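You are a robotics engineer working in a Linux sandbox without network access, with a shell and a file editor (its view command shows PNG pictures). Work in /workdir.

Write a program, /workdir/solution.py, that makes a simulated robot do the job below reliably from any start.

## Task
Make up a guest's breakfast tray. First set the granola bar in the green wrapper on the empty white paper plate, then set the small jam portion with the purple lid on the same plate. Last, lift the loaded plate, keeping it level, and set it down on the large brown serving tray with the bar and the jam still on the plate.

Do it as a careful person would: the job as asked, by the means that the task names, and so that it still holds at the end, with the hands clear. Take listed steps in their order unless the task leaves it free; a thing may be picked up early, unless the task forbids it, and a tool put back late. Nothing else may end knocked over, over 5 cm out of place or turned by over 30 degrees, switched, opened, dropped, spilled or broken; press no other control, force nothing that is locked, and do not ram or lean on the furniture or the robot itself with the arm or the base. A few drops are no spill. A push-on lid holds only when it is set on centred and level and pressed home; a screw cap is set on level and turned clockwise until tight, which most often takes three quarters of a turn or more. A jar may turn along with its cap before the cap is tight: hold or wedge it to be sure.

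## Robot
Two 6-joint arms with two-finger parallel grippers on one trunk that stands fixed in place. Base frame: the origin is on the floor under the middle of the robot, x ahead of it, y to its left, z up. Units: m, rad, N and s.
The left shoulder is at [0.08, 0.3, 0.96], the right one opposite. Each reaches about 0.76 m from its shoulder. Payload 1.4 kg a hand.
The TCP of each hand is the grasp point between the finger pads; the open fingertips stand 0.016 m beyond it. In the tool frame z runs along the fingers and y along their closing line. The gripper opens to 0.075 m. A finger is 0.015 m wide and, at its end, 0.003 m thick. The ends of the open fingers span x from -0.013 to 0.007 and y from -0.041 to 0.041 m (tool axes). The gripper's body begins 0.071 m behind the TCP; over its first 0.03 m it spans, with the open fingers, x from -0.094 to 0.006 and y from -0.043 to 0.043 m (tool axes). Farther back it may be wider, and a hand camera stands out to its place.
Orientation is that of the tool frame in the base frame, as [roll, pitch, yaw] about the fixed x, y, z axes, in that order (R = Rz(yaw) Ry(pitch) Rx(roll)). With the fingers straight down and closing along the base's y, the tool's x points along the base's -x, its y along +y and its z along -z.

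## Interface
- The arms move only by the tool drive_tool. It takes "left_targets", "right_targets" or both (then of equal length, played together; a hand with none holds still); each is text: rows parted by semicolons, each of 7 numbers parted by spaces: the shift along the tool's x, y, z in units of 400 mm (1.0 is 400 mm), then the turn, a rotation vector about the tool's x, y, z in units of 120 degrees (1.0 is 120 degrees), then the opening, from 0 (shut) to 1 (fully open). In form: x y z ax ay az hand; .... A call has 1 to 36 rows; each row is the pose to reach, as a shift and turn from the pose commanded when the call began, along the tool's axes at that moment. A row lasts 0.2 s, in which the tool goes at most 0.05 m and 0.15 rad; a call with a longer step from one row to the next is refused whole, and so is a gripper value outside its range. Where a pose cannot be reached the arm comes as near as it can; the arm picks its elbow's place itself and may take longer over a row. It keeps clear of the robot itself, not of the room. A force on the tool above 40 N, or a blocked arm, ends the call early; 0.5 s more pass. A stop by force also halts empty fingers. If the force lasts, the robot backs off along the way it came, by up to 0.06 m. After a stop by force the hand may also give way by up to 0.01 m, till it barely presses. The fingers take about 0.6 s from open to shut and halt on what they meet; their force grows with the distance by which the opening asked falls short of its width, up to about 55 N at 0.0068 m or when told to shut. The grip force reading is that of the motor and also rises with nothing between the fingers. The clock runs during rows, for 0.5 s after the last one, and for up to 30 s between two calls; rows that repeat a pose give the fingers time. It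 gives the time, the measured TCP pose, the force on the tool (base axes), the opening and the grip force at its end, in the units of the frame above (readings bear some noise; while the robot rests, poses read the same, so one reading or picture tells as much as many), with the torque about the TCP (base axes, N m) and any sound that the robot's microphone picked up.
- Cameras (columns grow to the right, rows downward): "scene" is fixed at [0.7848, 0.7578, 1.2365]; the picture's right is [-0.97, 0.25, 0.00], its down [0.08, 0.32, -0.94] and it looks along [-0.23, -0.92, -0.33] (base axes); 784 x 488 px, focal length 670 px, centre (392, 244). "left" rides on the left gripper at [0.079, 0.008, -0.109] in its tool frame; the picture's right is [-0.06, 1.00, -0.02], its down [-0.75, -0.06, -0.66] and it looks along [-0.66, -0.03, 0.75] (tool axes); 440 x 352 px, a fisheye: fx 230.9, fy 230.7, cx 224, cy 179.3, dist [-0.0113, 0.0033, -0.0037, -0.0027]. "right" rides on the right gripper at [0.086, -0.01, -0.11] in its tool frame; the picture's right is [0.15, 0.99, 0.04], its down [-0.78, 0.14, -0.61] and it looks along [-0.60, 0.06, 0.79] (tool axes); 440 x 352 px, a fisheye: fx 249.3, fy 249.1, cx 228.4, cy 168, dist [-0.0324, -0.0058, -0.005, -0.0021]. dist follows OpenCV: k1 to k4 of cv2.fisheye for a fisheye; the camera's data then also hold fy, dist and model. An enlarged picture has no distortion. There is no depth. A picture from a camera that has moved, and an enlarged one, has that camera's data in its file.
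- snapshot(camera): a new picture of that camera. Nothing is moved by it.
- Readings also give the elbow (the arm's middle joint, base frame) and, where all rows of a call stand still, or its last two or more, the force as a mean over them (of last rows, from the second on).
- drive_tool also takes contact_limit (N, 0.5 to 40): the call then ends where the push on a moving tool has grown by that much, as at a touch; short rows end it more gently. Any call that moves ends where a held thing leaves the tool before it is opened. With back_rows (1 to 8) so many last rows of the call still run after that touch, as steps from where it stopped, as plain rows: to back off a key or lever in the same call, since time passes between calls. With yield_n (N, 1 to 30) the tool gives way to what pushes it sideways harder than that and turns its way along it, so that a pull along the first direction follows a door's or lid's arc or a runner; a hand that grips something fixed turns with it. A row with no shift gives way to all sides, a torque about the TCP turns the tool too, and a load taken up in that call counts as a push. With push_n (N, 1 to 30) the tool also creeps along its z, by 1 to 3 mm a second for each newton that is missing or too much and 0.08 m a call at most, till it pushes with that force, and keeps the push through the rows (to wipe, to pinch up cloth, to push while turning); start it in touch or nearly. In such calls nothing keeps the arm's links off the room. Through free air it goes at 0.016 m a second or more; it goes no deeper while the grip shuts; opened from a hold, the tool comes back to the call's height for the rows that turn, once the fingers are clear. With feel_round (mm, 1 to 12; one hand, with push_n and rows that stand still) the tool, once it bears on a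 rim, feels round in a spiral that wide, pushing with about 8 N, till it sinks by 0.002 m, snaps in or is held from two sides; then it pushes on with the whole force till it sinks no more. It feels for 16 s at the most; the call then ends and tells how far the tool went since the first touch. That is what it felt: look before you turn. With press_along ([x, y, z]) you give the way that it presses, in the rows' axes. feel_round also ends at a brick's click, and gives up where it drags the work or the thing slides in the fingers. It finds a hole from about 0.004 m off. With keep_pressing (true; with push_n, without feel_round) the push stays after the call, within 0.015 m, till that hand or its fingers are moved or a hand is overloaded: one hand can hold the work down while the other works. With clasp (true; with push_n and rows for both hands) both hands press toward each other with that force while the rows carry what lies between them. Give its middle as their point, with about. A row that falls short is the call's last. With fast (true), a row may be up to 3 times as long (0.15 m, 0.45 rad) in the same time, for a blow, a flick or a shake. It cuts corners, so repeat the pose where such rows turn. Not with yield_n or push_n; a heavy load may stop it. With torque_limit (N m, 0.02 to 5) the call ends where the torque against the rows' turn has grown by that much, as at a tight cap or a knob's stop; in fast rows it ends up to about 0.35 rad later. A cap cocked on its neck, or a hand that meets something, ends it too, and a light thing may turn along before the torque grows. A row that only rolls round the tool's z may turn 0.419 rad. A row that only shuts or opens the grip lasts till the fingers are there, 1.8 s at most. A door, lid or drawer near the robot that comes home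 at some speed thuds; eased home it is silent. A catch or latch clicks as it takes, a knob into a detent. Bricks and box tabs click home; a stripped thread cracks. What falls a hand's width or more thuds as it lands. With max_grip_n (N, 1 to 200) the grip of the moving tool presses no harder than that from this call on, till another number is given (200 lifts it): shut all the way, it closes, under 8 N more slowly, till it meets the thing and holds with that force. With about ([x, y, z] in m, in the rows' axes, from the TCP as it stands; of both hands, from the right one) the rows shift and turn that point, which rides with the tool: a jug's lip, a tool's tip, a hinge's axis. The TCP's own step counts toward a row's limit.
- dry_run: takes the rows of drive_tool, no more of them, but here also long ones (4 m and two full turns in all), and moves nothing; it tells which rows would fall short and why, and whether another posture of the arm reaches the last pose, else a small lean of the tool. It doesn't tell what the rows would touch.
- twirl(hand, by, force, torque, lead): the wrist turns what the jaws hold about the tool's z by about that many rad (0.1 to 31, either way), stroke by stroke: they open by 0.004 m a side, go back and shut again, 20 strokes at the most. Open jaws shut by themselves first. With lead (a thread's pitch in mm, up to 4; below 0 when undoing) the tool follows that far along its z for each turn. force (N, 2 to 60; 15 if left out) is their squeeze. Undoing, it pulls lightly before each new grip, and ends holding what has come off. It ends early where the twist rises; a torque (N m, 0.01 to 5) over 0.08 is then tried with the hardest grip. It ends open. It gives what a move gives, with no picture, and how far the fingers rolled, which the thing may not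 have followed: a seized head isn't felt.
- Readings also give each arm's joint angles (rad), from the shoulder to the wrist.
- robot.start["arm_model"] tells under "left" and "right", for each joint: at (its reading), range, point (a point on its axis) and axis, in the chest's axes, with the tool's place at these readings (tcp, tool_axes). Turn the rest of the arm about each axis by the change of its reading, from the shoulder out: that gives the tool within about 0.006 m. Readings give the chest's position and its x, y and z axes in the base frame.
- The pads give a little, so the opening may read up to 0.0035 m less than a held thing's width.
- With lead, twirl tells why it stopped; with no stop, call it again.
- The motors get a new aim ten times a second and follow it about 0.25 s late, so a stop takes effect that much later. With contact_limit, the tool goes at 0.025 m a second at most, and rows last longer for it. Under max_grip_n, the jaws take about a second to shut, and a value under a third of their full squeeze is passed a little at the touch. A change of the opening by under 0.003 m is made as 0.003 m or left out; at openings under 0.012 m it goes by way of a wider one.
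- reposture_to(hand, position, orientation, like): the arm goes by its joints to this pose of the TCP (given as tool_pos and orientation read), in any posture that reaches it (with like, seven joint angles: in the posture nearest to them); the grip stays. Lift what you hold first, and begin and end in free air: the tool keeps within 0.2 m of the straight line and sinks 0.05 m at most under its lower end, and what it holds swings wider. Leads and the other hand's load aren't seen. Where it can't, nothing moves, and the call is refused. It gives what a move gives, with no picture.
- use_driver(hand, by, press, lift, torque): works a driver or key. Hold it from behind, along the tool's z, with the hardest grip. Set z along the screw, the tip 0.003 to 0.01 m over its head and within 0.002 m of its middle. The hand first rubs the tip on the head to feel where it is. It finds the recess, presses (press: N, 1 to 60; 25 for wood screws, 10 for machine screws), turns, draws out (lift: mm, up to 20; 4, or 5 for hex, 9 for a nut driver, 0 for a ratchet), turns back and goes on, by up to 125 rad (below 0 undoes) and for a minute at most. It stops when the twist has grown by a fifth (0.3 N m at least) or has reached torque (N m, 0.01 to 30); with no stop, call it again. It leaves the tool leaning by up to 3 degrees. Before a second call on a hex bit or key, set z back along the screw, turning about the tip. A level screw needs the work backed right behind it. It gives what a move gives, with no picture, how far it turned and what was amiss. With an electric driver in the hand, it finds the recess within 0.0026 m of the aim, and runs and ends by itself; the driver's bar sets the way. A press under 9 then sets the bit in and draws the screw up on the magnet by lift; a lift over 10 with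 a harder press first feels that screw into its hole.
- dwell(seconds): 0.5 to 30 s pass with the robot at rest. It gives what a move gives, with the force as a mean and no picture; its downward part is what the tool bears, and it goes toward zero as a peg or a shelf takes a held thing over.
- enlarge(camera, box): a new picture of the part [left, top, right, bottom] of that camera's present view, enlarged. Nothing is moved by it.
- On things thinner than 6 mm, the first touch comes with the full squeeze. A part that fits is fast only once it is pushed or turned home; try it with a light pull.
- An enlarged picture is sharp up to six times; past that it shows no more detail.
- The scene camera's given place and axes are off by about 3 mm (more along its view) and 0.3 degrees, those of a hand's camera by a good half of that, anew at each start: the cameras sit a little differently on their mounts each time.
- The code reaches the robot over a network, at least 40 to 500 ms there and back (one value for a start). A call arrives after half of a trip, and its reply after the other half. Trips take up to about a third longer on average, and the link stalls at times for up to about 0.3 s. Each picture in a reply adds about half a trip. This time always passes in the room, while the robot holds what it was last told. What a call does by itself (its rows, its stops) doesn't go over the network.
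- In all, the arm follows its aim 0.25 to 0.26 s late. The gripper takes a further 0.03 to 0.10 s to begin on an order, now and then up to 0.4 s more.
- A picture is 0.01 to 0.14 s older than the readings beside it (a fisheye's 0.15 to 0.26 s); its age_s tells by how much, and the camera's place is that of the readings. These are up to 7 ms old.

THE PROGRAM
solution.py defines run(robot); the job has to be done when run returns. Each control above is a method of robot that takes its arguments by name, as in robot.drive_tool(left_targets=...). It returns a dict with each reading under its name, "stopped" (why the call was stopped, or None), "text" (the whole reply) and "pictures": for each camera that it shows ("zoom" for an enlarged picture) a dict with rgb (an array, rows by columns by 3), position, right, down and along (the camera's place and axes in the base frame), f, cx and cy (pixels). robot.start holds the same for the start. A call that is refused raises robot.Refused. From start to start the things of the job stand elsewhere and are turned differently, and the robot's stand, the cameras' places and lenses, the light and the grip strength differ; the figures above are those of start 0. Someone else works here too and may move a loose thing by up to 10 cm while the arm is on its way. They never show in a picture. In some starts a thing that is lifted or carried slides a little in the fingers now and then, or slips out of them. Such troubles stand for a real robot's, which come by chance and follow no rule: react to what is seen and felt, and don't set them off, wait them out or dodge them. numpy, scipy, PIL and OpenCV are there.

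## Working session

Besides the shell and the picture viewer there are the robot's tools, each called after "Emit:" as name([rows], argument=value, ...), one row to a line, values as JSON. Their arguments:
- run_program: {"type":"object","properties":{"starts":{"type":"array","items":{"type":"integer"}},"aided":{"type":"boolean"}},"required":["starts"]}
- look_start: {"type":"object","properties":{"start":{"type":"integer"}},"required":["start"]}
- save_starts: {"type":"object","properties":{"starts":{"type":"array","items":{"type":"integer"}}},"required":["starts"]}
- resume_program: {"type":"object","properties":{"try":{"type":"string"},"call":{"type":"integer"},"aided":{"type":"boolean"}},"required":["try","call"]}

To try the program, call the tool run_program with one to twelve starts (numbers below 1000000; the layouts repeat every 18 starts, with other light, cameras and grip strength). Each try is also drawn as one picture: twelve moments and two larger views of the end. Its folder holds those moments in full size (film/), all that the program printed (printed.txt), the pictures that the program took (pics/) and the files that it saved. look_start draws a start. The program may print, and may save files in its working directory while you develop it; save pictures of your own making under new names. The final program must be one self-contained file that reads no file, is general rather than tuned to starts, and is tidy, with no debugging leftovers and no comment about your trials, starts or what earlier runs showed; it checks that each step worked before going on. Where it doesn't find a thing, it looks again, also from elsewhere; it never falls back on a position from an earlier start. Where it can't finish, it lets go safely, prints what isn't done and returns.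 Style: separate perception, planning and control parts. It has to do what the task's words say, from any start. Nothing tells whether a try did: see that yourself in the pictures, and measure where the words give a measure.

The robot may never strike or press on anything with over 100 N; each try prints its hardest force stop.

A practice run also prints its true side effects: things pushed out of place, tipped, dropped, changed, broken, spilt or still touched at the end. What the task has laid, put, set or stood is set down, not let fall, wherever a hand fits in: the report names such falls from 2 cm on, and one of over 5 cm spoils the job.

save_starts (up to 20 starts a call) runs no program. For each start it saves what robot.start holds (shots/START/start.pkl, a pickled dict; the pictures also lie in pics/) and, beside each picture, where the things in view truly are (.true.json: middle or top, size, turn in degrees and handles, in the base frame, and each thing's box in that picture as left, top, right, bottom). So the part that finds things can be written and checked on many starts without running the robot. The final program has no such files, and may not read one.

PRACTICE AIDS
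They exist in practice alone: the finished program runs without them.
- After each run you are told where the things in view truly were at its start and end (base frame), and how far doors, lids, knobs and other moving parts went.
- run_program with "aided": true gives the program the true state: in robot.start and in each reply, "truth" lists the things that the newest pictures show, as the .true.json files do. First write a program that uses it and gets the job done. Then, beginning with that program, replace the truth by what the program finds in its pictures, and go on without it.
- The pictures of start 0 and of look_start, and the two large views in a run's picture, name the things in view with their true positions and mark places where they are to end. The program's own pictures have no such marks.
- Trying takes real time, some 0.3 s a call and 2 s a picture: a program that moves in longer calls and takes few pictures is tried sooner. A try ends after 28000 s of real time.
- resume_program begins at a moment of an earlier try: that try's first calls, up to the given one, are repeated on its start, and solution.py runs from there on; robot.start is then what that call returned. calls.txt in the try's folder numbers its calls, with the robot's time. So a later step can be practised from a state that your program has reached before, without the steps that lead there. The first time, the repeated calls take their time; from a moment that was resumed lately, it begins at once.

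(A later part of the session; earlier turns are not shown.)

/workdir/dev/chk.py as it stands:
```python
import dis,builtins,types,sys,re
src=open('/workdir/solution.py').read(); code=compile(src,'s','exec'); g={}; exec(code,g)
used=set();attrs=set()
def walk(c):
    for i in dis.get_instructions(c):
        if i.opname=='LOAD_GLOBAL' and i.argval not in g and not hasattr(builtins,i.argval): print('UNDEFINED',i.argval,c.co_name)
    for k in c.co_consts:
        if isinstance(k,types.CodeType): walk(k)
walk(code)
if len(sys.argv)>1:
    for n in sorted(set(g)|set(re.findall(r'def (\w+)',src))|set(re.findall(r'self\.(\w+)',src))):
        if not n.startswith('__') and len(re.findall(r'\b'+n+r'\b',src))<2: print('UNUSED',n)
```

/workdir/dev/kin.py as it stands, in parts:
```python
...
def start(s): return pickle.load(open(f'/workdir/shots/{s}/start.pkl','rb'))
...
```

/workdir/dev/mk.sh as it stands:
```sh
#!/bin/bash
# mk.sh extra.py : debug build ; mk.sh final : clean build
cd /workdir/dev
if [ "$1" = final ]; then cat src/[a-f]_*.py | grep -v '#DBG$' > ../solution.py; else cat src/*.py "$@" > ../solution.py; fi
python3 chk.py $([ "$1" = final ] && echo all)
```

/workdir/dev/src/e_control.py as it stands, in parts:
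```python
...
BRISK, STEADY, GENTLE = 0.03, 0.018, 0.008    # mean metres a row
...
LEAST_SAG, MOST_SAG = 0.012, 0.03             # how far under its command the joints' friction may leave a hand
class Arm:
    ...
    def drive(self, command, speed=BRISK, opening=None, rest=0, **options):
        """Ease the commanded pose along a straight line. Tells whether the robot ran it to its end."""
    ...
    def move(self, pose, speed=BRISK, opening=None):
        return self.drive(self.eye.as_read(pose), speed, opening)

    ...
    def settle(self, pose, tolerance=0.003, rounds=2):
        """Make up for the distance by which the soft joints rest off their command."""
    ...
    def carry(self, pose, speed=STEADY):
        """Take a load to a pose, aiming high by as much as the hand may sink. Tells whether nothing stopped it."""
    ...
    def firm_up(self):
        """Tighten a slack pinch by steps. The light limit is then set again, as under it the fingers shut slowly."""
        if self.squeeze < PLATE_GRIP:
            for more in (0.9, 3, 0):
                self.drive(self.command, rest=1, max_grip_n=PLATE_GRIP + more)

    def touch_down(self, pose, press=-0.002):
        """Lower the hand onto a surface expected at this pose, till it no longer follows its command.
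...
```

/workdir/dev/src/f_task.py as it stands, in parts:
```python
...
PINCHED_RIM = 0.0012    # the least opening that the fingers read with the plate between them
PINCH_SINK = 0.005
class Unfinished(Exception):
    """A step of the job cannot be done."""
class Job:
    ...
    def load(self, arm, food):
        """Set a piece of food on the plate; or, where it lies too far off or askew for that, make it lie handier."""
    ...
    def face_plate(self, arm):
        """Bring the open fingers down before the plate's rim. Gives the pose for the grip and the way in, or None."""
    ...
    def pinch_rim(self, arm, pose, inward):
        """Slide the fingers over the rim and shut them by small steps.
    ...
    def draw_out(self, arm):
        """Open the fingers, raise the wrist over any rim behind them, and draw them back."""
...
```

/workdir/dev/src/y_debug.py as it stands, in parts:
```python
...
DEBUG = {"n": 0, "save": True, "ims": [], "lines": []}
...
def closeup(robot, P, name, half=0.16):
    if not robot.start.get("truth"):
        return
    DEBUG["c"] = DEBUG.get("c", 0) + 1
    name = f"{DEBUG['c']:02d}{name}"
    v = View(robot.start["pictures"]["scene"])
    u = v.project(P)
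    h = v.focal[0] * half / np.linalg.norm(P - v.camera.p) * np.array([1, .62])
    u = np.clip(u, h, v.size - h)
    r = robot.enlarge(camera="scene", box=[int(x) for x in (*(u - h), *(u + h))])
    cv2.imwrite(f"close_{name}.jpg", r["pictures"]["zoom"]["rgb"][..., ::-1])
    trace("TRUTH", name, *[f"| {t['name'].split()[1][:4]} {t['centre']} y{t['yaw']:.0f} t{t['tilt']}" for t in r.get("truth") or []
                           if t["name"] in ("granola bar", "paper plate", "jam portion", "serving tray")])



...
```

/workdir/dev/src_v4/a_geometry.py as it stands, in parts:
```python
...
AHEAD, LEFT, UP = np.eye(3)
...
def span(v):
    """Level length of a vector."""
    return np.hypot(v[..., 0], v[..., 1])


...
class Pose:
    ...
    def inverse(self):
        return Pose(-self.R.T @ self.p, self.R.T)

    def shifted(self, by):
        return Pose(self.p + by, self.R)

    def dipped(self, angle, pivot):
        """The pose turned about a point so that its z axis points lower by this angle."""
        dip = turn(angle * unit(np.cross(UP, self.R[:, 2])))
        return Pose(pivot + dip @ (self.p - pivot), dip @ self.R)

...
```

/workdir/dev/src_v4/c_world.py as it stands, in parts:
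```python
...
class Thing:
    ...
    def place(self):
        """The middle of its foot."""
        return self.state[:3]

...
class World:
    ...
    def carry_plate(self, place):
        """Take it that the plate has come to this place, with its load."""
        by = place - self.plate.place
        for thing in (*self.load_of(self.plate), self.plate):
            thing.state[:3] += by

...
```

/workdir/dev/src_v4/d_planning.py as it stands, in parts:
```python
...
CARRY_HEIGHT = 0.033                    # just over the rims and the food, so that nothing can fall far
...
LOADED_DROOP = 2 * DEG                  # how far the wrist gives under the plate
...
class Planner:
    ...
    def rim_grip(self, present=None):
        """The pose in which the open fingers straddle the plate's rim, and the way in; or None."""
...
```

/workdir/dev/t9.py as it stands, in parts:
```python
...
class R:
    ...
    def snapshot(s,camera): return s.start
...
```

```bash
cd /workdir/dev && cat > x11.py <<'E'


LOG = []
MODES = [("7N", 7, .033), ("5N", 5, .033), ("open", None, .033), ("55N", 200, .033), ("7Nlow", 7, .014)]
CYCLES = 10


def closeup(*a, **k):
    pass


def note(job, arm, k, mode, tag):
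    r = job.robot.snapshot(camera="scene")
    LOG.append(dict(k=k, mode=mode, tag=tag, t=r.get("t"), p=arm.reading.p, R=arm.reading.R, w=arm.width, f=arm.squeeze,
                    truth={t["name"]: t for t in r.get("truth") or []}))
    pickle.dump(LOG, open("log.pkl", "wb"))


def rig(self, arm):
    global PLATE_GRIP
    DEBUG["save"] = False
    first = int(self.robot.start["left_tool_pos"][0] * 1e4)
    for k in range(CYCLES):
        mode, limit, height = MODES[(k + first) % len(MODES)]
        PLATE_GRIP = min(limit or 7, 7)
        grip = self.face_plate(arm)
        if not grip:
            break
        pose, inward = grip
        arm.move(pose.shifted(0.002 * UP - 0.028 * inward), GENTLE)
        arm.settle(pose.shifted(0.001 * UP - 0.026 * inward), 0.002)
        arm.drive(arm.command.shifted(pose.p - arm.pose.p - 0.003 * UP), GENTLE)
        for opening in (0.018, 0.011, 0.007, 0.0035) if limit else (0.018, 0.0114, 0.0082, 0.005, 0.0018):
            too_high = arm.pose.p[2] - (pose.p[2] - PINCH_SINK)
            arm.drive(arm.command.shifted(-0.6 * too_high * UP), GENTLE, opening, max_grip_n=PLATE_GRIP if limit else 200)
        if limit:
            arm.grip(0, PLATE_GRIP)
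            if limit >= 7:
                arm.firm_up()
            if limit > 7:
                for f in (12, 20, limit):
                    arm.grip(0, f)
        source = arm.pose
        held = source.inverse() @ self.world.plate.pose
        note(self, arm, k, mode, "shut")
        up = source.dipped(-LOADED_DROOP, source.p).shifted(height * UP)
        side = np.cross(UP, inward)
        for y in (0, .05, .1, .05, 0, -.05, 0, .05, 0):
            f = arm.squeeze
            arm.carry(up.shifted(y * side), STEADY)
            note(self, arm, k, mode, "go")
            if not arm.width > PINCHED_RIM:
                break
            if limit and limit <= 7 and arm.squeeze < .65 * f:
                for more in (7.9, 10, limit):
                    arm.drive(arm.command, rest=1, max_grip_n=more)
                note(self, arm, k, mode, "firm")
        arm.move(source.shifted(0.012 * UP), GENTLE)
        arm.touch_down(source)
        self.world.carry_plate(arm.pose(held.p))
        self.draw_out(arm)
        arm.sag = LEAST_SAG
    raise Unfinished("rig")


Job.serve = rig
E
./mk.sh x11.py && python3 -c "import sys; sys.path.insert(0,'..'); import solution; print('ok')"
cat > an11.py <<'E'
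import pickle,sys,numpy as np
from collections import defaultdict
S=defaultdict(list)
for d in sys.argv[1:]:
    try: L=pickle.load(open(d+'/log.pkl','rb'))
    except Exception as e: print(d,e); continue
    out=[];last=None
    for e in L:
        T=e['truth']
        if 'paper plate' not in T: continue
        P=T['paper plate'];c=np.array(P['centre']);y=np.radians(P['yaw'])
        R=np.array([[np.cos(y),np.sin(y)],[-np.sin(y),np.cos(y)]])
        food=np.array([R@(np.array(T[k]['centre'])-c)[:2] if k in T else [np.nan]*2 for k in('granola bar','jam portion')])
        ft=np.array([T[k]['tilt'] if k in T else np.nan for k in('granola bar','jam portion')])
        hy=np.degrees(np.arctan2(e['R'][1,2],e['R'][0,2]))
        now=dict(rel=e['R'].T@(c-e['p']),yaw=P['yaw']-hy,food=food,ft=ft,w=e['w'],f=e['f'],t=P['tilt'])
        if e['tag']=='shut':
            out.append(f"\n  {e['mode']}(w{e['w']*1e3:.1f}f{e['f']:.0f})");S[e['mode']].append([])
        else:
            hop=np.linalg.norm(now['food']-last['food'],axis=1)*1e3
            dy=(now['yaw']-last['yaw']+180)%360-180
            flip=''.join(n for n,a in zip('BJ',np.abs(now['ft']-last['ft'])>50) if a)
            if np.nanmax([0,*hop])>4 or abs(dy)>4.5 or abs(now['w']-last['w'])>.00045:
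                out.append(f"[{e['tag'][0]} y{dy:.0f} t{last['t']}>{now['t']} w{now['w']*1e3:.1f}f{now['f']:.0f} hop{hop[0]:.0f}/{hop[1]:.0f}{flip}]")
                S[e['mode']][-1].append((np.nanmax([0,*hop]),flip,e['tag']))
        last=now
    if '-q' not in sys.argv: print(d.split('/')[-1],' '.join(o for o,n in zip(out,out[1:]+['\n']) if not(o[0]=='\n' and n[0]=='\n')),f"  ({L[-1]['k']+1} cycles)")
for m,v in S.items():
    ev=[x for c in v for x in c]
    print(m,'cycles',len(v),'events',sum(x[2]=='go' for x in ev),'hops',sorted([int(x[0]) for x in ev if x[0]>4]),'flips',[x[1] for x in ev if x[1]])
E
```

```text
ok
```

Emit:
run_program(starts=[128,129,130,216,38,43], aided=true)

```text
start 128: the program ran to its end; ended at 574 s after 550 calls; force stops 0; side effects: bar on the floor; picture: runs/074_start128/film.png
truly, at the start (base frame, m): granola bar middle [0.642, 0.194, 0.868], turned 125.0 degrees; paper plate middle [0.635, -0.051, 0.869], turned 11.0 degrees; jam portion middle [0.672, 0.099, 0.867], turned -32.0 degrees; serving tray middle [0.739, -0.441, 0.869], turned -92.0 degrees
truly, at the end (base frame, m): granola bar middle [0.432, 0.217, 0.003], turned -126.0 degrees; paper plate middle [0.725, -0.006, 0.869], turned 27.0 degrees; jam portion middle [0.702, 0.022, 0.873], turned 37.0 degrees; serving tray middle [0.739, -0.441, 0.869], turned -92.0 degrees
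truly, parts that move: crockery cupboard door turns from 0 (shut) to 100 (open) degrees: 0 at the start, 0 to 0 on the way, 0 at the end
Stopped: rig.
Not done, or not seen to be: the plate on the tray.

start 129: the program ran to its end; ended at 657 s after 522 calls; force stops 0; side effects: top jam tipped; picture: runs/074_start129/film.png
truly, at the start (base frame, m): granola bar middle [0.631, 0.41, 0.877], turned 173.0 degrees; paper plate middle [0.595, 0.055, 0.878], turned 12.0 degrees; jam portion middle [0.621, 0.313, 0.877], turned -135.0 degrees; serving tray middle [0.638, -0.36, 0.878], turned 94.0 degrees; upper cutlery drawer middle [0.72, -0.456, 0.659], slid to 0.0 (shut 0.0, open 0.42)
truly, at the end (base frame, m): granola bar middle [0.669, 0.057, 0.883], turned 149.0 degrees; paper plate middle [0.659, 0.076, 0.878], turned 2.0 degrees; jam portion middle [0.699, 0.095, 0.882], turned 12.0 degrees; serving tray middle [0.638, -0.36, 0.878], turned 94.0 degrees
truly, parts that move: upper cutlery drawer slides from 0 (shut) to 420 (open) mm: 0 at the start, 0 to 0 on the way, 0 at the end; crockery cupboard door turns from 0 (shut) to 100 (open) degrees: 16.4 at the start, 16.4 to 16.4 on the way, 16.4 at the end
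Stopped: rig.
Not done, or not seen to be: the plate on the tray.

start 130: the program ran to its end; ended at 681 s after 547 calls; force stops 0; side effects: bar tipped; picture: runs/074_start130/film.png
truly, at the start (base frame, m): granola bar middle [0.668, 0.303, 0.878], turned -13.0 degrees; paper plate middle [0.589, 0.036, 0.878], turned -13.0 degrees; jam portion middle [0.661, 0.185, 0.877], turned -47.0 degrees; serving tray middle [0.734, -0.331, 0.879], turned 79.0 degrees; upper cutlery drawer middle [0.713, -0.497, 0.66], slid to 0.0 (shut 0.0, open 0.42); crockery cupboard door middle [0.558, 0.23, 0.486], turned to 0.0 degrees (shut 0.0, open 100.0); plastic cup middle [0.834, 0.386, 0.913], turned 88.0 degrees
truly, at the end (base frame, m): granola bar middle [0.566, 0.256, 0.878], turned -132.0 degrees; paper plate middle [0.665, 0.08, 0.878], turned -5.0 degrees; jam portion middle [0.665, 0.331, 0.877], turned 10.0 degrees; serving tray middle [0.734, -0.331, 0.879], turned 79.0 degrees; plastic cup middle [0.834, 0.386, 0.913], turned 88.0 degrees
truly, parts that move: upper cutlery drawer slides from 0 (shut) to 420 (open) mm: 0 at the start, 0 to 0 on the way, 0 at the end; crockery cupboard door turns from 0 (shut) to 100 (open) degrees: 0 at the start, 0 to 0 on the way, 0 at the end
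Stopped: rig.
Not done, or not seen to be: the plate on the tray.

start 216: the program ran to its end; ended at 811 s after 534 calls; force stops 0; side effects: none; picture: runs/074_start216/film.png
truly, at the start (base frame, m): granola bar middle [0.638, 0.21, 0.872], turned -77.0 degrees; paper plate middle [0.537, 0.028, 0.873], turned -17.0 degrees; jam portion middle [0.503, 0.225, 0.871], turned -74.0 degrees; serving tray middle [0.705, -0.324, 0.873], turned -102.0 degrees; plastic cup middle [0.748, 0.445, 0.911], turned 29.0 degrees; upper cutlery drawer middle [0.679, -0.481, 0.654], slid to 0.0 (shut 0.0, open 0.42); crockery cupboard door middle [0.487, 0.238, 0.48], turned to 0.0 degrees (shut 0.0, open 100.0)
truly, at the end (base frame, m): granola bar middle [0.626, 0.054, 0.878], turned -50.0 degrees; paper plate middle [0.601, 0.047, 0.873], turned -26.0 degrees; jam portion middle [0.59, 0.033, 0.876], turned -122.0 degrees; serving tray middle [0.705, -0.324, 0.873], turned -102.0 degrees; plastic cup middle [0.748, 0.445, 0.911], turned 29.0 degrees
truly, parts that move: upper cutlery drawer slides from 0 (shut) to 420 (open) mm: 0 at the start, 0 to 0 on the way, 0 at the end; crockery cupboard door turns from 0 (shut) to 100 (open) degrees: 0 at the start, 0 to 0 on the way, 0 at the end
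Stopped: rig.
Not done, or not seen to be: the plate on the tray.

start 38: the program ran to its end; ended at 786 s after 558 calls; force stops 0; side effects: none; picture: runs/074_start38/film.png
truly, at the start (base frame, m): granola bar middle [0.642, 0.194, 0.868], turned 125.0 degrees; paper plate middle [0.635, -0.051, 0.869], turned 11.0 degrees; jam portion middle [0.672, 0.099, 0.867], turned -32.0 degrees; serving tray middle [0.739, -0.441, 0.869], turned -92.0 degrees
truly, at the end (base frame, m): granola bar middle [0.713, -0.004, 0.874], turned 153.0 degrees; paper plate middle [0.71, 0.001, 0.869], turned 14.0 degrees; jam portion middle [0.764, 0.015, 0.874], turned -101.0 degrees; serving tray middle [0.739, -0.441, 0.869], turned -92.0 degrees
truly, parts that move: crockery cupboard door turns from 0 (shut) to 100 (open) degrees: 0 at the start, 0 to 0 on the way, 0 at the end
Stopped: rig.
Not done, or not seen to be: the plate on the tray.

start 43: the program ran to its end; ended at 613 s after 545 calls; force stops 0; side effects: top jam tipped; bar tipped; picture: runs/074_start43/film.png
truly, at the start (base frame, m): granola bar middle [0.59, 0.297, 0.867], turned 114.0 degrees; paper plate middle [0.625, 0.01, 0.868], turned 100.0 degrees; jam portion middle [0.633, 0.18, 0.866], turned -114.0 degrees; serving tray middle [0.73, -0.358, 0.868], turned 90.0 degrees; upper cutlery drawer middle [0.72, -0.507, 0.649], slid to 0.0 (shut 0.0, open 0.42)
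truly, at the end (base frame, m): granola bar middle [0.729, 0.014, 0.88], turned 140.0 degrees; paper plate middle [0.687, 0.067, 0.868], turned 96.0 degrees; jam portion middle [0.748, 0.057, 0.872], turned -9.0 degrees; serving tray middle [0.73, -0.358, 0.868], turned 90.0 degrees; plastic cup middle [0.819, 0.412, 0.904], turned 28.0 degrees
truly, parts that move: upper cutlery drawer slides from 0 (shut) to 420 (open) mm: 0 at the start, 0 to 0 on the way, 0 at the end; crockery cupboard door turns from 0 (shut) to 100 (open) degrees: 14.7 at the start, 14.7 to 14.7 on the way, 14.7 at the end
Stopped: rig.
Not done, or not seen to be: the plate on the tray.
```

```bash
cd /workdir/dev; python3 an11.py ../runs/074_*
```

```text
074_start128 
  7Nlow(w2.6f8) [g y-2 t4>5 w1.9f46 hop145/12] [g y-3 t5>5 w1.9f7 hop121/13B] [g y1 t5>6 w2.2f9 hop48/1] [g y-1 t6>6 w2.2f9 hop50/1] [g y-0 t6>6 w2.2f9 hop48/1] [g y2 t6>7 w2.2f8 hop42/1] [g y1 t7>6 w1.9f6 hop49/1] [g y1 t6>6 w1.9f6 hop47/1] 
  7N(w2.2f9) [g y1 t4>5 w2.2f9 hop48/1] [g y-0 t5>5 w2.2f9 hop51/0] [g y-0 t5>5 w2.2f10 hop46/1] [g y-0 t5>5 w2.2f9 hop50/1] [g y-0 t5>5 w2.2f9 hop50/1] [g y0 t5>5 w2.2f9 hop44/1] [g y0 t5>5 w2.2f9 hop50/0] [g y-0 t5>5 w2.2f10 hop45/1] 
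  5N(w2.2f9) [g y-0 t4>4 w2.2f10 hop49/0] [g y0 t4>4 w2.2f9 hop50/1] [g y-0 t4>4 w2.2f10 hop44/1] [g y1 t4>4 w2.2f9 hop52/2] [g y-1 t4>4 w2.2f6 hop48/1] [g y0 t4>4 w2.2f6 hop46/1] [g y0 t4>4 w2.2f5 hop47/1] [g y-0 t4>4 w2.2f6 hop43/2] 
  open(w2.2f5) [g y1 t3>4 w2.2f5 hop47/1] [g y0 t4>4 w2.2f5 hop50/0] [g y-0 t4>4 w2.2f5 hop44/1] [g y-0 t4>3 w2.2f5 hop50/1] [g y-0 t3>3 w2.2f5 hop50/1] [g y0 t3>4 w2.2f5 hop43/1] [g y0 t4>4 w2.2f5 hop50/0] [g y-0 t4>3 w2.2f5 hop44/1] 
  55N(w1.5f57) [g y1 t2>3 w1.5f57 hop44/1] [g y-0 t3>3 w1.5f57 hop50/1] [g y0 t3>2 w1.5f57 hop45/1] [g y-0 t2>2 w1.5f57 hop48/0] [g y-0 t2>2 w1.5f57 hop49/0] [g y-1 t2>3 w1.5f58 hop47/1] [g y0 t3>3 w1.5f57 hop50/0] [g y1 t3>2 w1.5f57 hop48/1] 
  7Nlow(w2.2f10) [g y-0 t1>2 w2.2f10 hop48/1] [g y-0 t2>2 w2.2f10 hop50/1] [g y-0 t2>2 w2.2f10 hop45/1] [g y-0 t2>2 w2.2f9 hop46/1] [g y-0 t2>1 w2.2f10 hop53/0] [g y0 t1>2 w2.2f10 hop45/1] [g y0 t2>2 w2.2f10 hop49/1] [g y-0 t2>2 w2.2f9 hop47/1] 
  7N(w2.2f10) [g y-0 t1>2 w2.2f9 hop48/0] [g y0 t2>2 w2.2f9 hop50/1] [g y-0 t2>2 w2.2f9 hop45/1] [g y-0 t2>1 w2.2f9 hop49/1] [g y-0 t1>1 w2.2f9 hop48/0] [g y0 t1>2 w2.2f9 hop44/1] [g y-0 t2>2 w2.2f9 hop49/0] [g y-0 t2>1 w2.2f9 hop44/1] 
  5N(w2.2f10) [g y-1 t1>2 w2.2f9 hop49/1] [g y1 t2>2 w2.2f10 hop47/1] [g y-0 t2>2 w2.2f9 hop47/1] [g y-0 t2>1 w2.2f10 hop49/1] [g y0 t1>1 w2.2f10 hop49/1] [g y-1 t1>3 w2.2f9 hop49/1] [g y-0 t3>2 w2.2f9 hop49/1] [g y1 t2>1 w2.2f9 hop48/1]   (10 cycles)
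074_start129 
  55N(w1.6f55) [g y0 t1>0 w1.6f56 hop29/28J]   (10 cycles)
074_start130 
  open(w2.4f6) [g y-3 t4>6 w3.8f32 hop39/155B] [g y-0 t6>6 w2.4f5 hop6/50] [g y0 t6>6 w2.4f4 hop0/51] [g y0 t6>5 w2.4f5 hop0/49] [g y-1 t5>5 w2.4f4 hop1/48] [g y0 t5>5 w2.4f5 hop1/50] [g y1 t5>6 w2.4f5 hop1/51] 
  55N(w1.6f51) [g y-4 t4>7 w1.6f50 hop94/37] [g y-1 t7>6 w1.6f51 hop30/50] [g y1 t6>7 w1.6f51 hop50/50] [g y-0 t7>7 w1.6f51 hop49/49] [g y-0 t7>6 w1.6f51 hop49/49] [g y-1 t6>6 w1.6f51 hop47/47] [g y0 t6>6 w1.6f50 hop49/49] [g y1 t6>7 w1.6f51 hop47/47] 
  7Nlow(w3.0f7) [g y3 t1>4 w2.7f5 hop49/55] [g y-0 t4>4 w2.4f5 hop48/48] [g y0 t4>4 w2.4f6 hop49/51] [g y0 t4>4 w2.4f5 hop49/49] [g y-0 t4>4 w2.4f5 hop49/49] [g y-0 t4>4 w2.4f5 hop48/50] [g y-0 t4>4 w2.4f5 hop49/49] [g y-0 t4>4 w2.4f5 hop49/51] 
  7N(w2.2f8) [g y-1 t4>4 w2.2f9 hop49/49] [g y-0 t4>4 w2.2f10 hop52/52] [g y0 t4>4 w2.2f10 hop49/51] [g y0 t4>4 w2.2f10 hop51/51] [g y-0 t4>4 w2.2f9 hop48/48] [g y-1 t4>4 w1.9f8 hop47/47] [g y0 t4>4 w1.9f9 hop50/50] [g y0 t4>4 w1.9f9 hop49/51] 
  5N(w2.2f9) [g y-1 t3>4 w2.2f8 hop50/50] [g y-0 t4>3 w2.2f8 hop50/50] [g y0 t3>3 w2.2f9 hop49/51] [g y-0 t3>3 w2.2f8 hop49/49] [g y0 t3>3 w2.2f8 hop50/50] [g y0 t3>4 w2.2f8 hop50/52] [g y-0 t4>4 w2.2f8 hop48/48] [g y0 t4>3 w2.2f8 hop48/51]   (10 cycles)
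074_start216 
  5N(w2.1f9) [g y-0 t1>12 w3.2f6 hop2/3]   (10 cycles)
074_start38 
  5N(w2.0f6) [g y0 t1>11 w2.6f9 hop1/0] [g y1 t17>13 w3.0f7 hop1/4] 
  open(w2.3f3) [g y0 t1>11 w3.0f6 hop0/1] [g y-6 t16>18 w2.6f4 hop1/3] [g y7 t18>13 w2.3f3 hop3/5] [g y16 t13>15 w2.3f4 hop1/1] [g y15 t15>15 w2.3f4 hop1/0] [g y-15 t15>18 w2.3f3 hop2/0] [g y-16 t18>17 w2.0f1 hop1/0] [g y16 t17>13 w2.0f2 hop1/2] 
  5N(w2.0f10) [g y0 t2>11 w3.6f3 hop1/0] 
  open(w2.3f6) [g y-0 t9>17 w3.3f11 hop0/1] [g y-2 t17>18 w2.6f8 hop2/1] [g y5 t18>14 w2.3f5 hop3/6] [g y14 t14>15 w2.3f5 hop1/0] [g y14 t15>17 w2.3f5 hop0/2] [g y-14 t17>20 w2.3f6 hop1/1] [g y-16 t20>18 w2.3f5 hop2/2] [g y14 t18>15 w2.0f5 hop1/1]   (10 cycles)
074_start43 
  7N(w2.6f9) [g y-1 t2>4 w4.8f0 hop23/37J] [f y0 t4>5 w2.4f10 hop12/20J] [g y1 t6>13 w2.9f7 hop1/4] [g y5 t14>12 w2.7f5 hop6/7] 
  5N(w3.2f9) [g y0 t1>2 w2.6f41 hop49/13B] [g y-0 t2>4 w3.7f8 hop1/1] [g y-0 t12>16 w4.4f9 hop2/0] [g y4 t16>13 w3.9f6 hop4/4] 
  5N(w2.0f9) [g y3 t3>4 w2.2f8 hop28/15BJ]   (10 cycles)
open cycles 12 events 31 hops [5, 5, 42, 43, 44, 47, 48, 49, 49, 49, 50, 50, 50, 50, 50, 51, 154] flips ['B']
55N cycles 12 events 17 hops [29, 44, 45, 46, 46, 47, 48, 48, 48, 49, 49, 49, 49, 49, 50, 50, 93] flips ['J']
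7Nlow cycles 12 events 24 hops [41, 44, 45, 46, 46, 47, 47, 47, 47, 48, 48, 49, 49, 49, 49, 49, 49, 50, 50, 51, 52, 55, 120, 145] flips ['B']
7N cycles 12 events 27 hops [4, 7, 19, 36, 43, 44, 44, 44, 45, 45, 46, 47, 47, 48, 48, 49, 49, 49, 50, 50, 50, 50, 50, 50, 50, 50, 51, 51] flips ['J', 'J']
5N cycles 12 events 33 hops [4, 28, 42, 44, 46, 46, 46, 47, 48, 48, 48, 48, 48, 49, 49, 49, 49, 49, 49, 50, 50, 50, 50, 50, 51, 52, 52] flips ['B', 'BJ']
```

```bash
cd /workdir/dev && grep -l "held thing" ../runs/0*/notes.txt | sed -E 's/.*start([0-9]+).*/\1/' | sort -n | uniq | tr '\n' ' '; echo
cat > x12.py <<'E'


LOG = []
MODES = [("b20", .020, .005), ("b29", .029, .008), ("b36", .036, .008)]
CYCLES = 6
SHOW = True


_closeup = closeup


def closeup(*a, **k):
    pass


def note(job, arm, k, mode, tag, look=True):
    r = job.robot.snapshot(camera="scene") if look else {}
    LOG.append(dict(k=k, mode=mode, tag=tag, p=arm.reading.p, R=arm.reading.R, w=arm.width, f=arm.squeeze,
                    truth={t["name"]: t for t in r.get("truth") or []}))
    pickle.dump(LOG, open("log.pkl", "wb"))
    return LOG[-1]["truth"]


def rig(self, arm):
    global RIM_BITE, PINCH_SINK
    first = int(self.robot.start["left_tool_pos"][0] * 1e4)
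    grip = self.face_plate(arm)
    DEBUG["save"] = SHOW
    T = note(self, arm, -1, "", "free")
    plate = self.world.plate
    offset, home = plate.place[:2] - T["paper plate"]["centre"][:2], plate.place.copy()
    self.world.bar.state = self.world.jam.state = None
    for k in range(CYCLES):
        mode, RIM_BITE, PINCH_SINK = MODES[(k + first) % len(MODES)]
        c = np.array(T["paper plate"]["centre"])
        if any(n not in T or span(np.array(T[n]["centre"]) - c) > .08 for n in ("granola bar", "jam portion")):
            break
        plate.state[:2] = c[:2] + offset
        grip = arm.plan.rim_grip(grip[0].R)
        self.pinch_rim(arm, *grip)
        source = arm.pose
        note(self, arm, k, mode, "shut", SHOW)
        if SHOW and k < 3:
            cv2.imwrite(f"hand_{mode}.jpg", self.robot.snapshot(camera=arm.side)["pictures"][arm.side]["rgb"][..., ::-1])
            _closeup(self.robot, arm.pose.p + 0.02 * grip[1], mode, .08)
        up = source.dipped(-LOADED_DROOP, source.p).shifted(CARRY_HEIGHT * UP)
        side = np.cross(UP, grip[1])
        back = (home - plate.place) * [1, 1, 0] - .006 * grip[1]
        for y in (0, .05, .1, .05, 1e-9):
            f = arm.squeeze
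            arm.carry(up.shifted(y * side + bool(y) * back), STEADY if y else GENTLE)
            note(self, arm, k, mode, "go", False)
            if not arm.width > PINCHED_RIM:
                break
            if arm.squeeze < .65 * f:
                arm.firm_up()
        note(self, arm, k, mode, "end")
        arm.move(source.shifted(back + 0.004 * UP), GENTLE)
        arm.move(source.shifted(back - 0.002 * UP), GENTLE)
        self.draw_out(arm)
        arm.sag = LEAST_SAG
        T = note(self, arm, k, mode, "free")
    raise Unfinished("rig")


Job.serve = rig
E
cat > an12.py <<'E'
import pickle,sys,numpy as np
from collections import defaultdict
S=defaultdict(list)
def food(T):
    P=T['paper plate'];c=np.array(P['centre']);y=np.radians(P['yaw'])
    R=np.array([[np.cos(y),np.sin(y)],[-np.sin(y),np.cos(y)]])
    return (np.array([R@(np.array(T[k]['centre'])-c)[:2] if k in T else [.5]*2 for k in('granola bar','jam portion')]),
            np.array([T[k]['tilt'] if k in T else 0 for k in('granola bar','jam portion')]))
for d in sys.argv[1:]:
    if d[0]=='-': continue
    try: L=pickle.load(open(d+'/log.pkl','rb'))
    except Exception as e: print(d,e); continue
    before=L[0]
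    for k in range(L[-1]['k']+1):
        C=[e for e in L if e['k']==k];tags={e['tag']:e for e in C}
        if 'free' not in tags: break
        end=tags['end'];P=end['truth']['paper plate']
        (a,ta),(b,tb),(c,tc)=food(before['truth']),food(end['truth']),food(tags['free']['truth'])
        hop=np.linalg.norm(b-a,axis=1)*1e3
        flip=''.join(n for n,x in zip('BJ',np.abs(tc-ta)>50) if x)+'X'*int(np.linalg.norm(c,axis=1).max()>.09)
        dist=np.linalg.norm((np.array(P['centre'])-end['p'])[:2])*1e3
        u=(np.array(P['centre'])-end['p'])[:2];u/=np.linalg.norm(u)
        al=[round(1e3*(np.array(before['truth'][n]['centre'])-before['truth']['paper plate']['centre'])[:2]@u) for n in('granola bar','jam portion')]
        W=np.array([[e['w']*1e3,e['f']] for e in C if e['tag'] in('shut','go')])
        event=np.ptp(W[:,0])>.45 or np.ptp(W[:,1])>2.2 or hop.max()>9
        S[C[0]['mode']].append((event,hop.max(),flip,P['tilt'],dist,W[0,0]))
        if '-a' in sys.argv or (event and '-q' not in sys.argv):
            print(d.split('start')[-1],k,C[0]['mode'],f"d{dist:.0f} t{P['tilt']} al{al} hop{hop[0]:.0f}/{hop[1]:.0f}{flip}",' '.join(f"{w:.1f}/{f:.0f}" for w,f in W))
        before=tags['free']
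for m,v in sorted(S.items()):
    ev=[x for x in v if x[0]];calm=[x for x in v if not x[0]]
    print(m,'cycles',len(v),'events',len(ev),'hops',sorted(int(x[1]) for x in ev),'flips',[x[2] for x in v if x[2]],'tilts',sorted(x[3] for x in ev),
          '| calm d %.0f+-%.0f'%(np.mean([x[4] for x in calm]),np.std([x[4] for x in calm])),'tilt %.1f max %d'%(np.mean([x[3] for x in calm]),max(x[3] for x in calm)),'w %.1f'%np.mean([x[5] for x in calm]))
E
./mk.sh x12.py && python3 -c "import sys; sys.path.insert(0,'..'); import solution; print('ok')"
```

```text
2 4 5 7 14 27 28 29 38 40 41 43 50 123 128 129 137 140 149 216 
ok
```

Emit:
run_program(starts=[130,43], aided=true)

```text
start 130: the program ran to its end; ended at 331 s after 223 calls; force stops 0; side effects: none; picture: runs/075_start130/film.png
truly, at the start (base frame, m): granola bar middle [0.668, 0.303, 0.878], turned -13.0 degrees; paper plate middle [0.589, 0.036, 0.878], turned -13.0 degrees; jam portion middle [0.661, 0.185, 0.877], turned -47.0 degrees; serving tray middle [0.734, -0.331, 0.879], turned 79.0 degrees; upper cutlery drawer middle [0.713, -0.497, 0.66], slid to 0.0 (shut 0.0, open 0.42); crockery cupboard door middle [0.558, 0.23, 0.486], turned to 0.0 degrees (shut 0.0, open 100.0); plastic cup middle [0.834, 0.386, 0.913], turned 88.0 degrees
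truly, at the end (base frame, m): granola bar middle [0.58, 0.041, 0.883], turned 15.0 degrees; paper plate middle [0.585, 0.039, 0.878], turned 0.0 degrees; jam portion middle [0.582, 0.082, 0.882], turned -65.0 degrees; serving tray middle [0.734, -0.331, 0.879], turned 79.0 degrees; plastic cup middle [0.834, 0.386, 0.913], turned 88.0 degrees
truly, parts that move: upper cutlery drawer slides from 0 (shut) to 420 (open) mm: 0 at the start, 0 to 0 on the way, 0 at the end; crockery cupboard door turns from 0 (shut) to 100 (open) degrees: 0 at the start, 0 to 0 on the way, 0 at the end
Stopped: rig.
Not done, or not seen to be: the plate on the tray.

start 43: the program ran to its end; ended at 283 s after 216 calls; force stops 0; side effects: none; picture: runs/075_start43/film.png
truly, at the start (base frame, m): granola bar middle [0.59, 0.297, 0.867], turned 114.0 degrees; paper plate middle [0.625, 0.01, 0.868], turned 100.0 degrees; jam portion middle [0.633, 0.18, 0.866], turned -114.0 degrees; serving tray middle [0.73, -0.358, 0.868], turned 90.0 degrees; upper cutlery drawer middle [0.72, -0.507, 0.649], slid to 0.0 (shut 0.0, open 0.42)
truly, at the end (base frame, m): granola bar middle [0.639, 0.024, 0.873], turned 140.0 degrees; paper plate middle [0.621, 0.008, 0.868], turned 95.0 degrees; jam portion middle [0.608, -0.01, 0.872], turned -114.0 degrees; serving tray middle [0.73, -0.358, 0.868], turned 90.0 degrees; plastic cup middle [0.819, 0.412, 0.904], turned 28.0 degrees
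truly, parts that move: upper cutlery drawer slides from 0 (shut) to 420 (open) mm: 0 at the start, 0 to 0 on the way, 0 at the end; crockery cupboard door turns from 0 (shut) to 100 (open) degrees: 14.7 at the start, 14.7 to 14.7 on the way, 14.7 at the end
Stopped: rig.
Not done, or not seen to be: the plate on the tray.
```

```bash
cd /workdir/dev; python3 an12.py -a ../runs/075_*; python3 - <<'E'
import cv2,glob,numpy as np
rows=[]
for d in ('130','43'):
    r=[];r2=[]
    for m in('b20','b29','b36'):
        r.append(cv2.resize(cv2.imread(f'/workdir/runs/075_start{d}/hand_{m}.jpg')[100:300,110:360],(500,400),interpolation=cv2.INTER_CUBIC))
        r2.append(cv2.resize(cv2.imread(glob.glob(f'/workdir/runs/075_start{d}/close_*{m}.jpg')[0]),(500,310)))
    rows+=[np.hstack(r),np.hstack(r2)]
cv2.imwrite('/workdir/dev/m1.png',np.vstack(rows))
E
```

```text
130 0 b20 d100 t4 al[-16, 10] hop1/1 3.2/9 3.2/8 3.2/9 3.2/8 3.2/8 3.2/7
130 1 b29 d93 t2 al[-15, 10] hop8/4 3.0/8 3.2/8 3.2/8 3.2/8 3.2/9 3.2/8
130 2 b36 d93 t3 al[-10, 11] hop3/2 2.7/8 2.7/8 2.7/8 2.7/9 2.7/9 2.7/8
130 3 b20 d99 t4 al[-8, 12] hop9/6 2.2/8 2.2/8 2.2/9 2.2/9 2.2/8 2.2/9
130 4 b29 d94 t3 al[-6, 11] hop4/2 2.2/8 2.2/8 2.2/8 2.2/8 2.2/8 2.2/8
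130 5 b36 d91 t2 al[-6, 10] hop3/3 2.2/8 2.2/9 2.2/9 2.2/8 2.2/8 2.2/8
43 0 b36 d98 t1 al[21, -21] hop2/3 3.4/10 3.6/9 3.6/10 3.6/10 3.6/10 3.6/10
43 1 b20 d109 t2 al[19, -19] hop3/1 3.1/9 3.1/10 3.1/9 3.1/9 3.1/9 2.7/8
43 2 b29 d100 t1 al[18, -20] hop1/1 2.9/10 2.9/9 2.9/9 2.9/9 2.9/10 3.1/9
43 3 b36 d97 t1 al[18, -20] hop1/1 3.1/10 3.1/10 3.1/10 3.1/9 3.1/10 3.1/10
43 4 b20 d108 t2 al[18, -19] hop2/2 2.2/10 2.2/9 2.2/10 2.2/9 2.2/10 2.2/10
43 5 b29 d101 t1 al[21, -18] hop7/1 2.2/9 2.2/9 2.2/9 2.2/9 2.2/9 2.2/9
b20 cycles 4 events 1 hops [9] flips [] tilts [4] | calm d 105+-4 tilt 2.7 max 4 w 2.8
b29 cycles 4 events 0 hops [] flips [] tilts [] | calm d 97+-3 tilt 1.8 max 3 w 2.6
b36 cycles 4 events 0 hops [] flips [] tilts [] | calm d 95+-3 tilt 1.8 max 3 w 2.9
```

View /workdir/dev/m1.png

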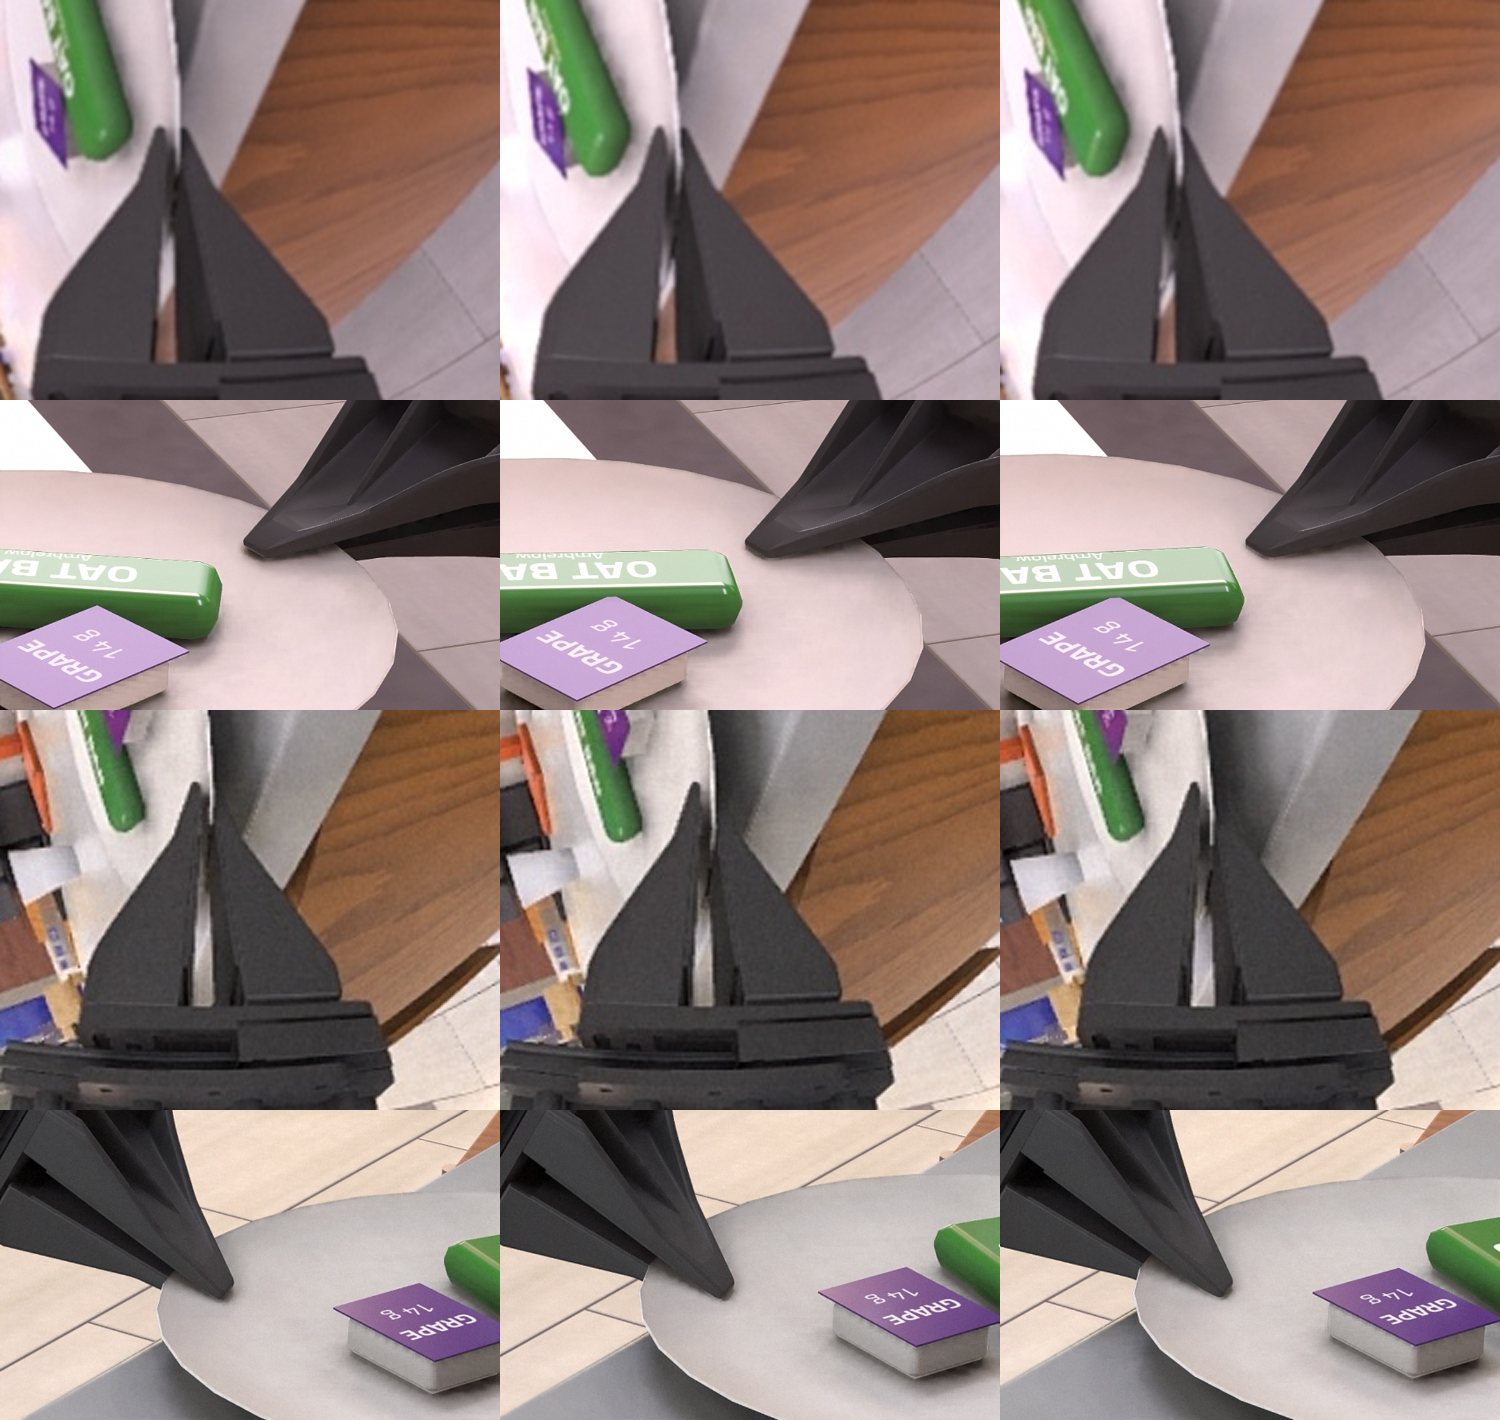

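```bash
cd /workdir/dev && sed -i 's/^MODES = .*/MODES = [("b20", .020, .005), ("b33", .033, .008)]/; s/^CYCLES = .*/CYCLES = 16/; s/^SHOW = .*/SHOW = False/; s/for y in (0, .05, .1, .05, 1e-9):/for y in (0, .05, .1, .15, .1, .05, 1e-9, .05, .1, .05, 1e-9):/' x12.py && ./mk.sh x12.py && python3 -c "import sys; sys.path.insert(0,'..'); import solution; print('ok')"
```

```text
ok
```

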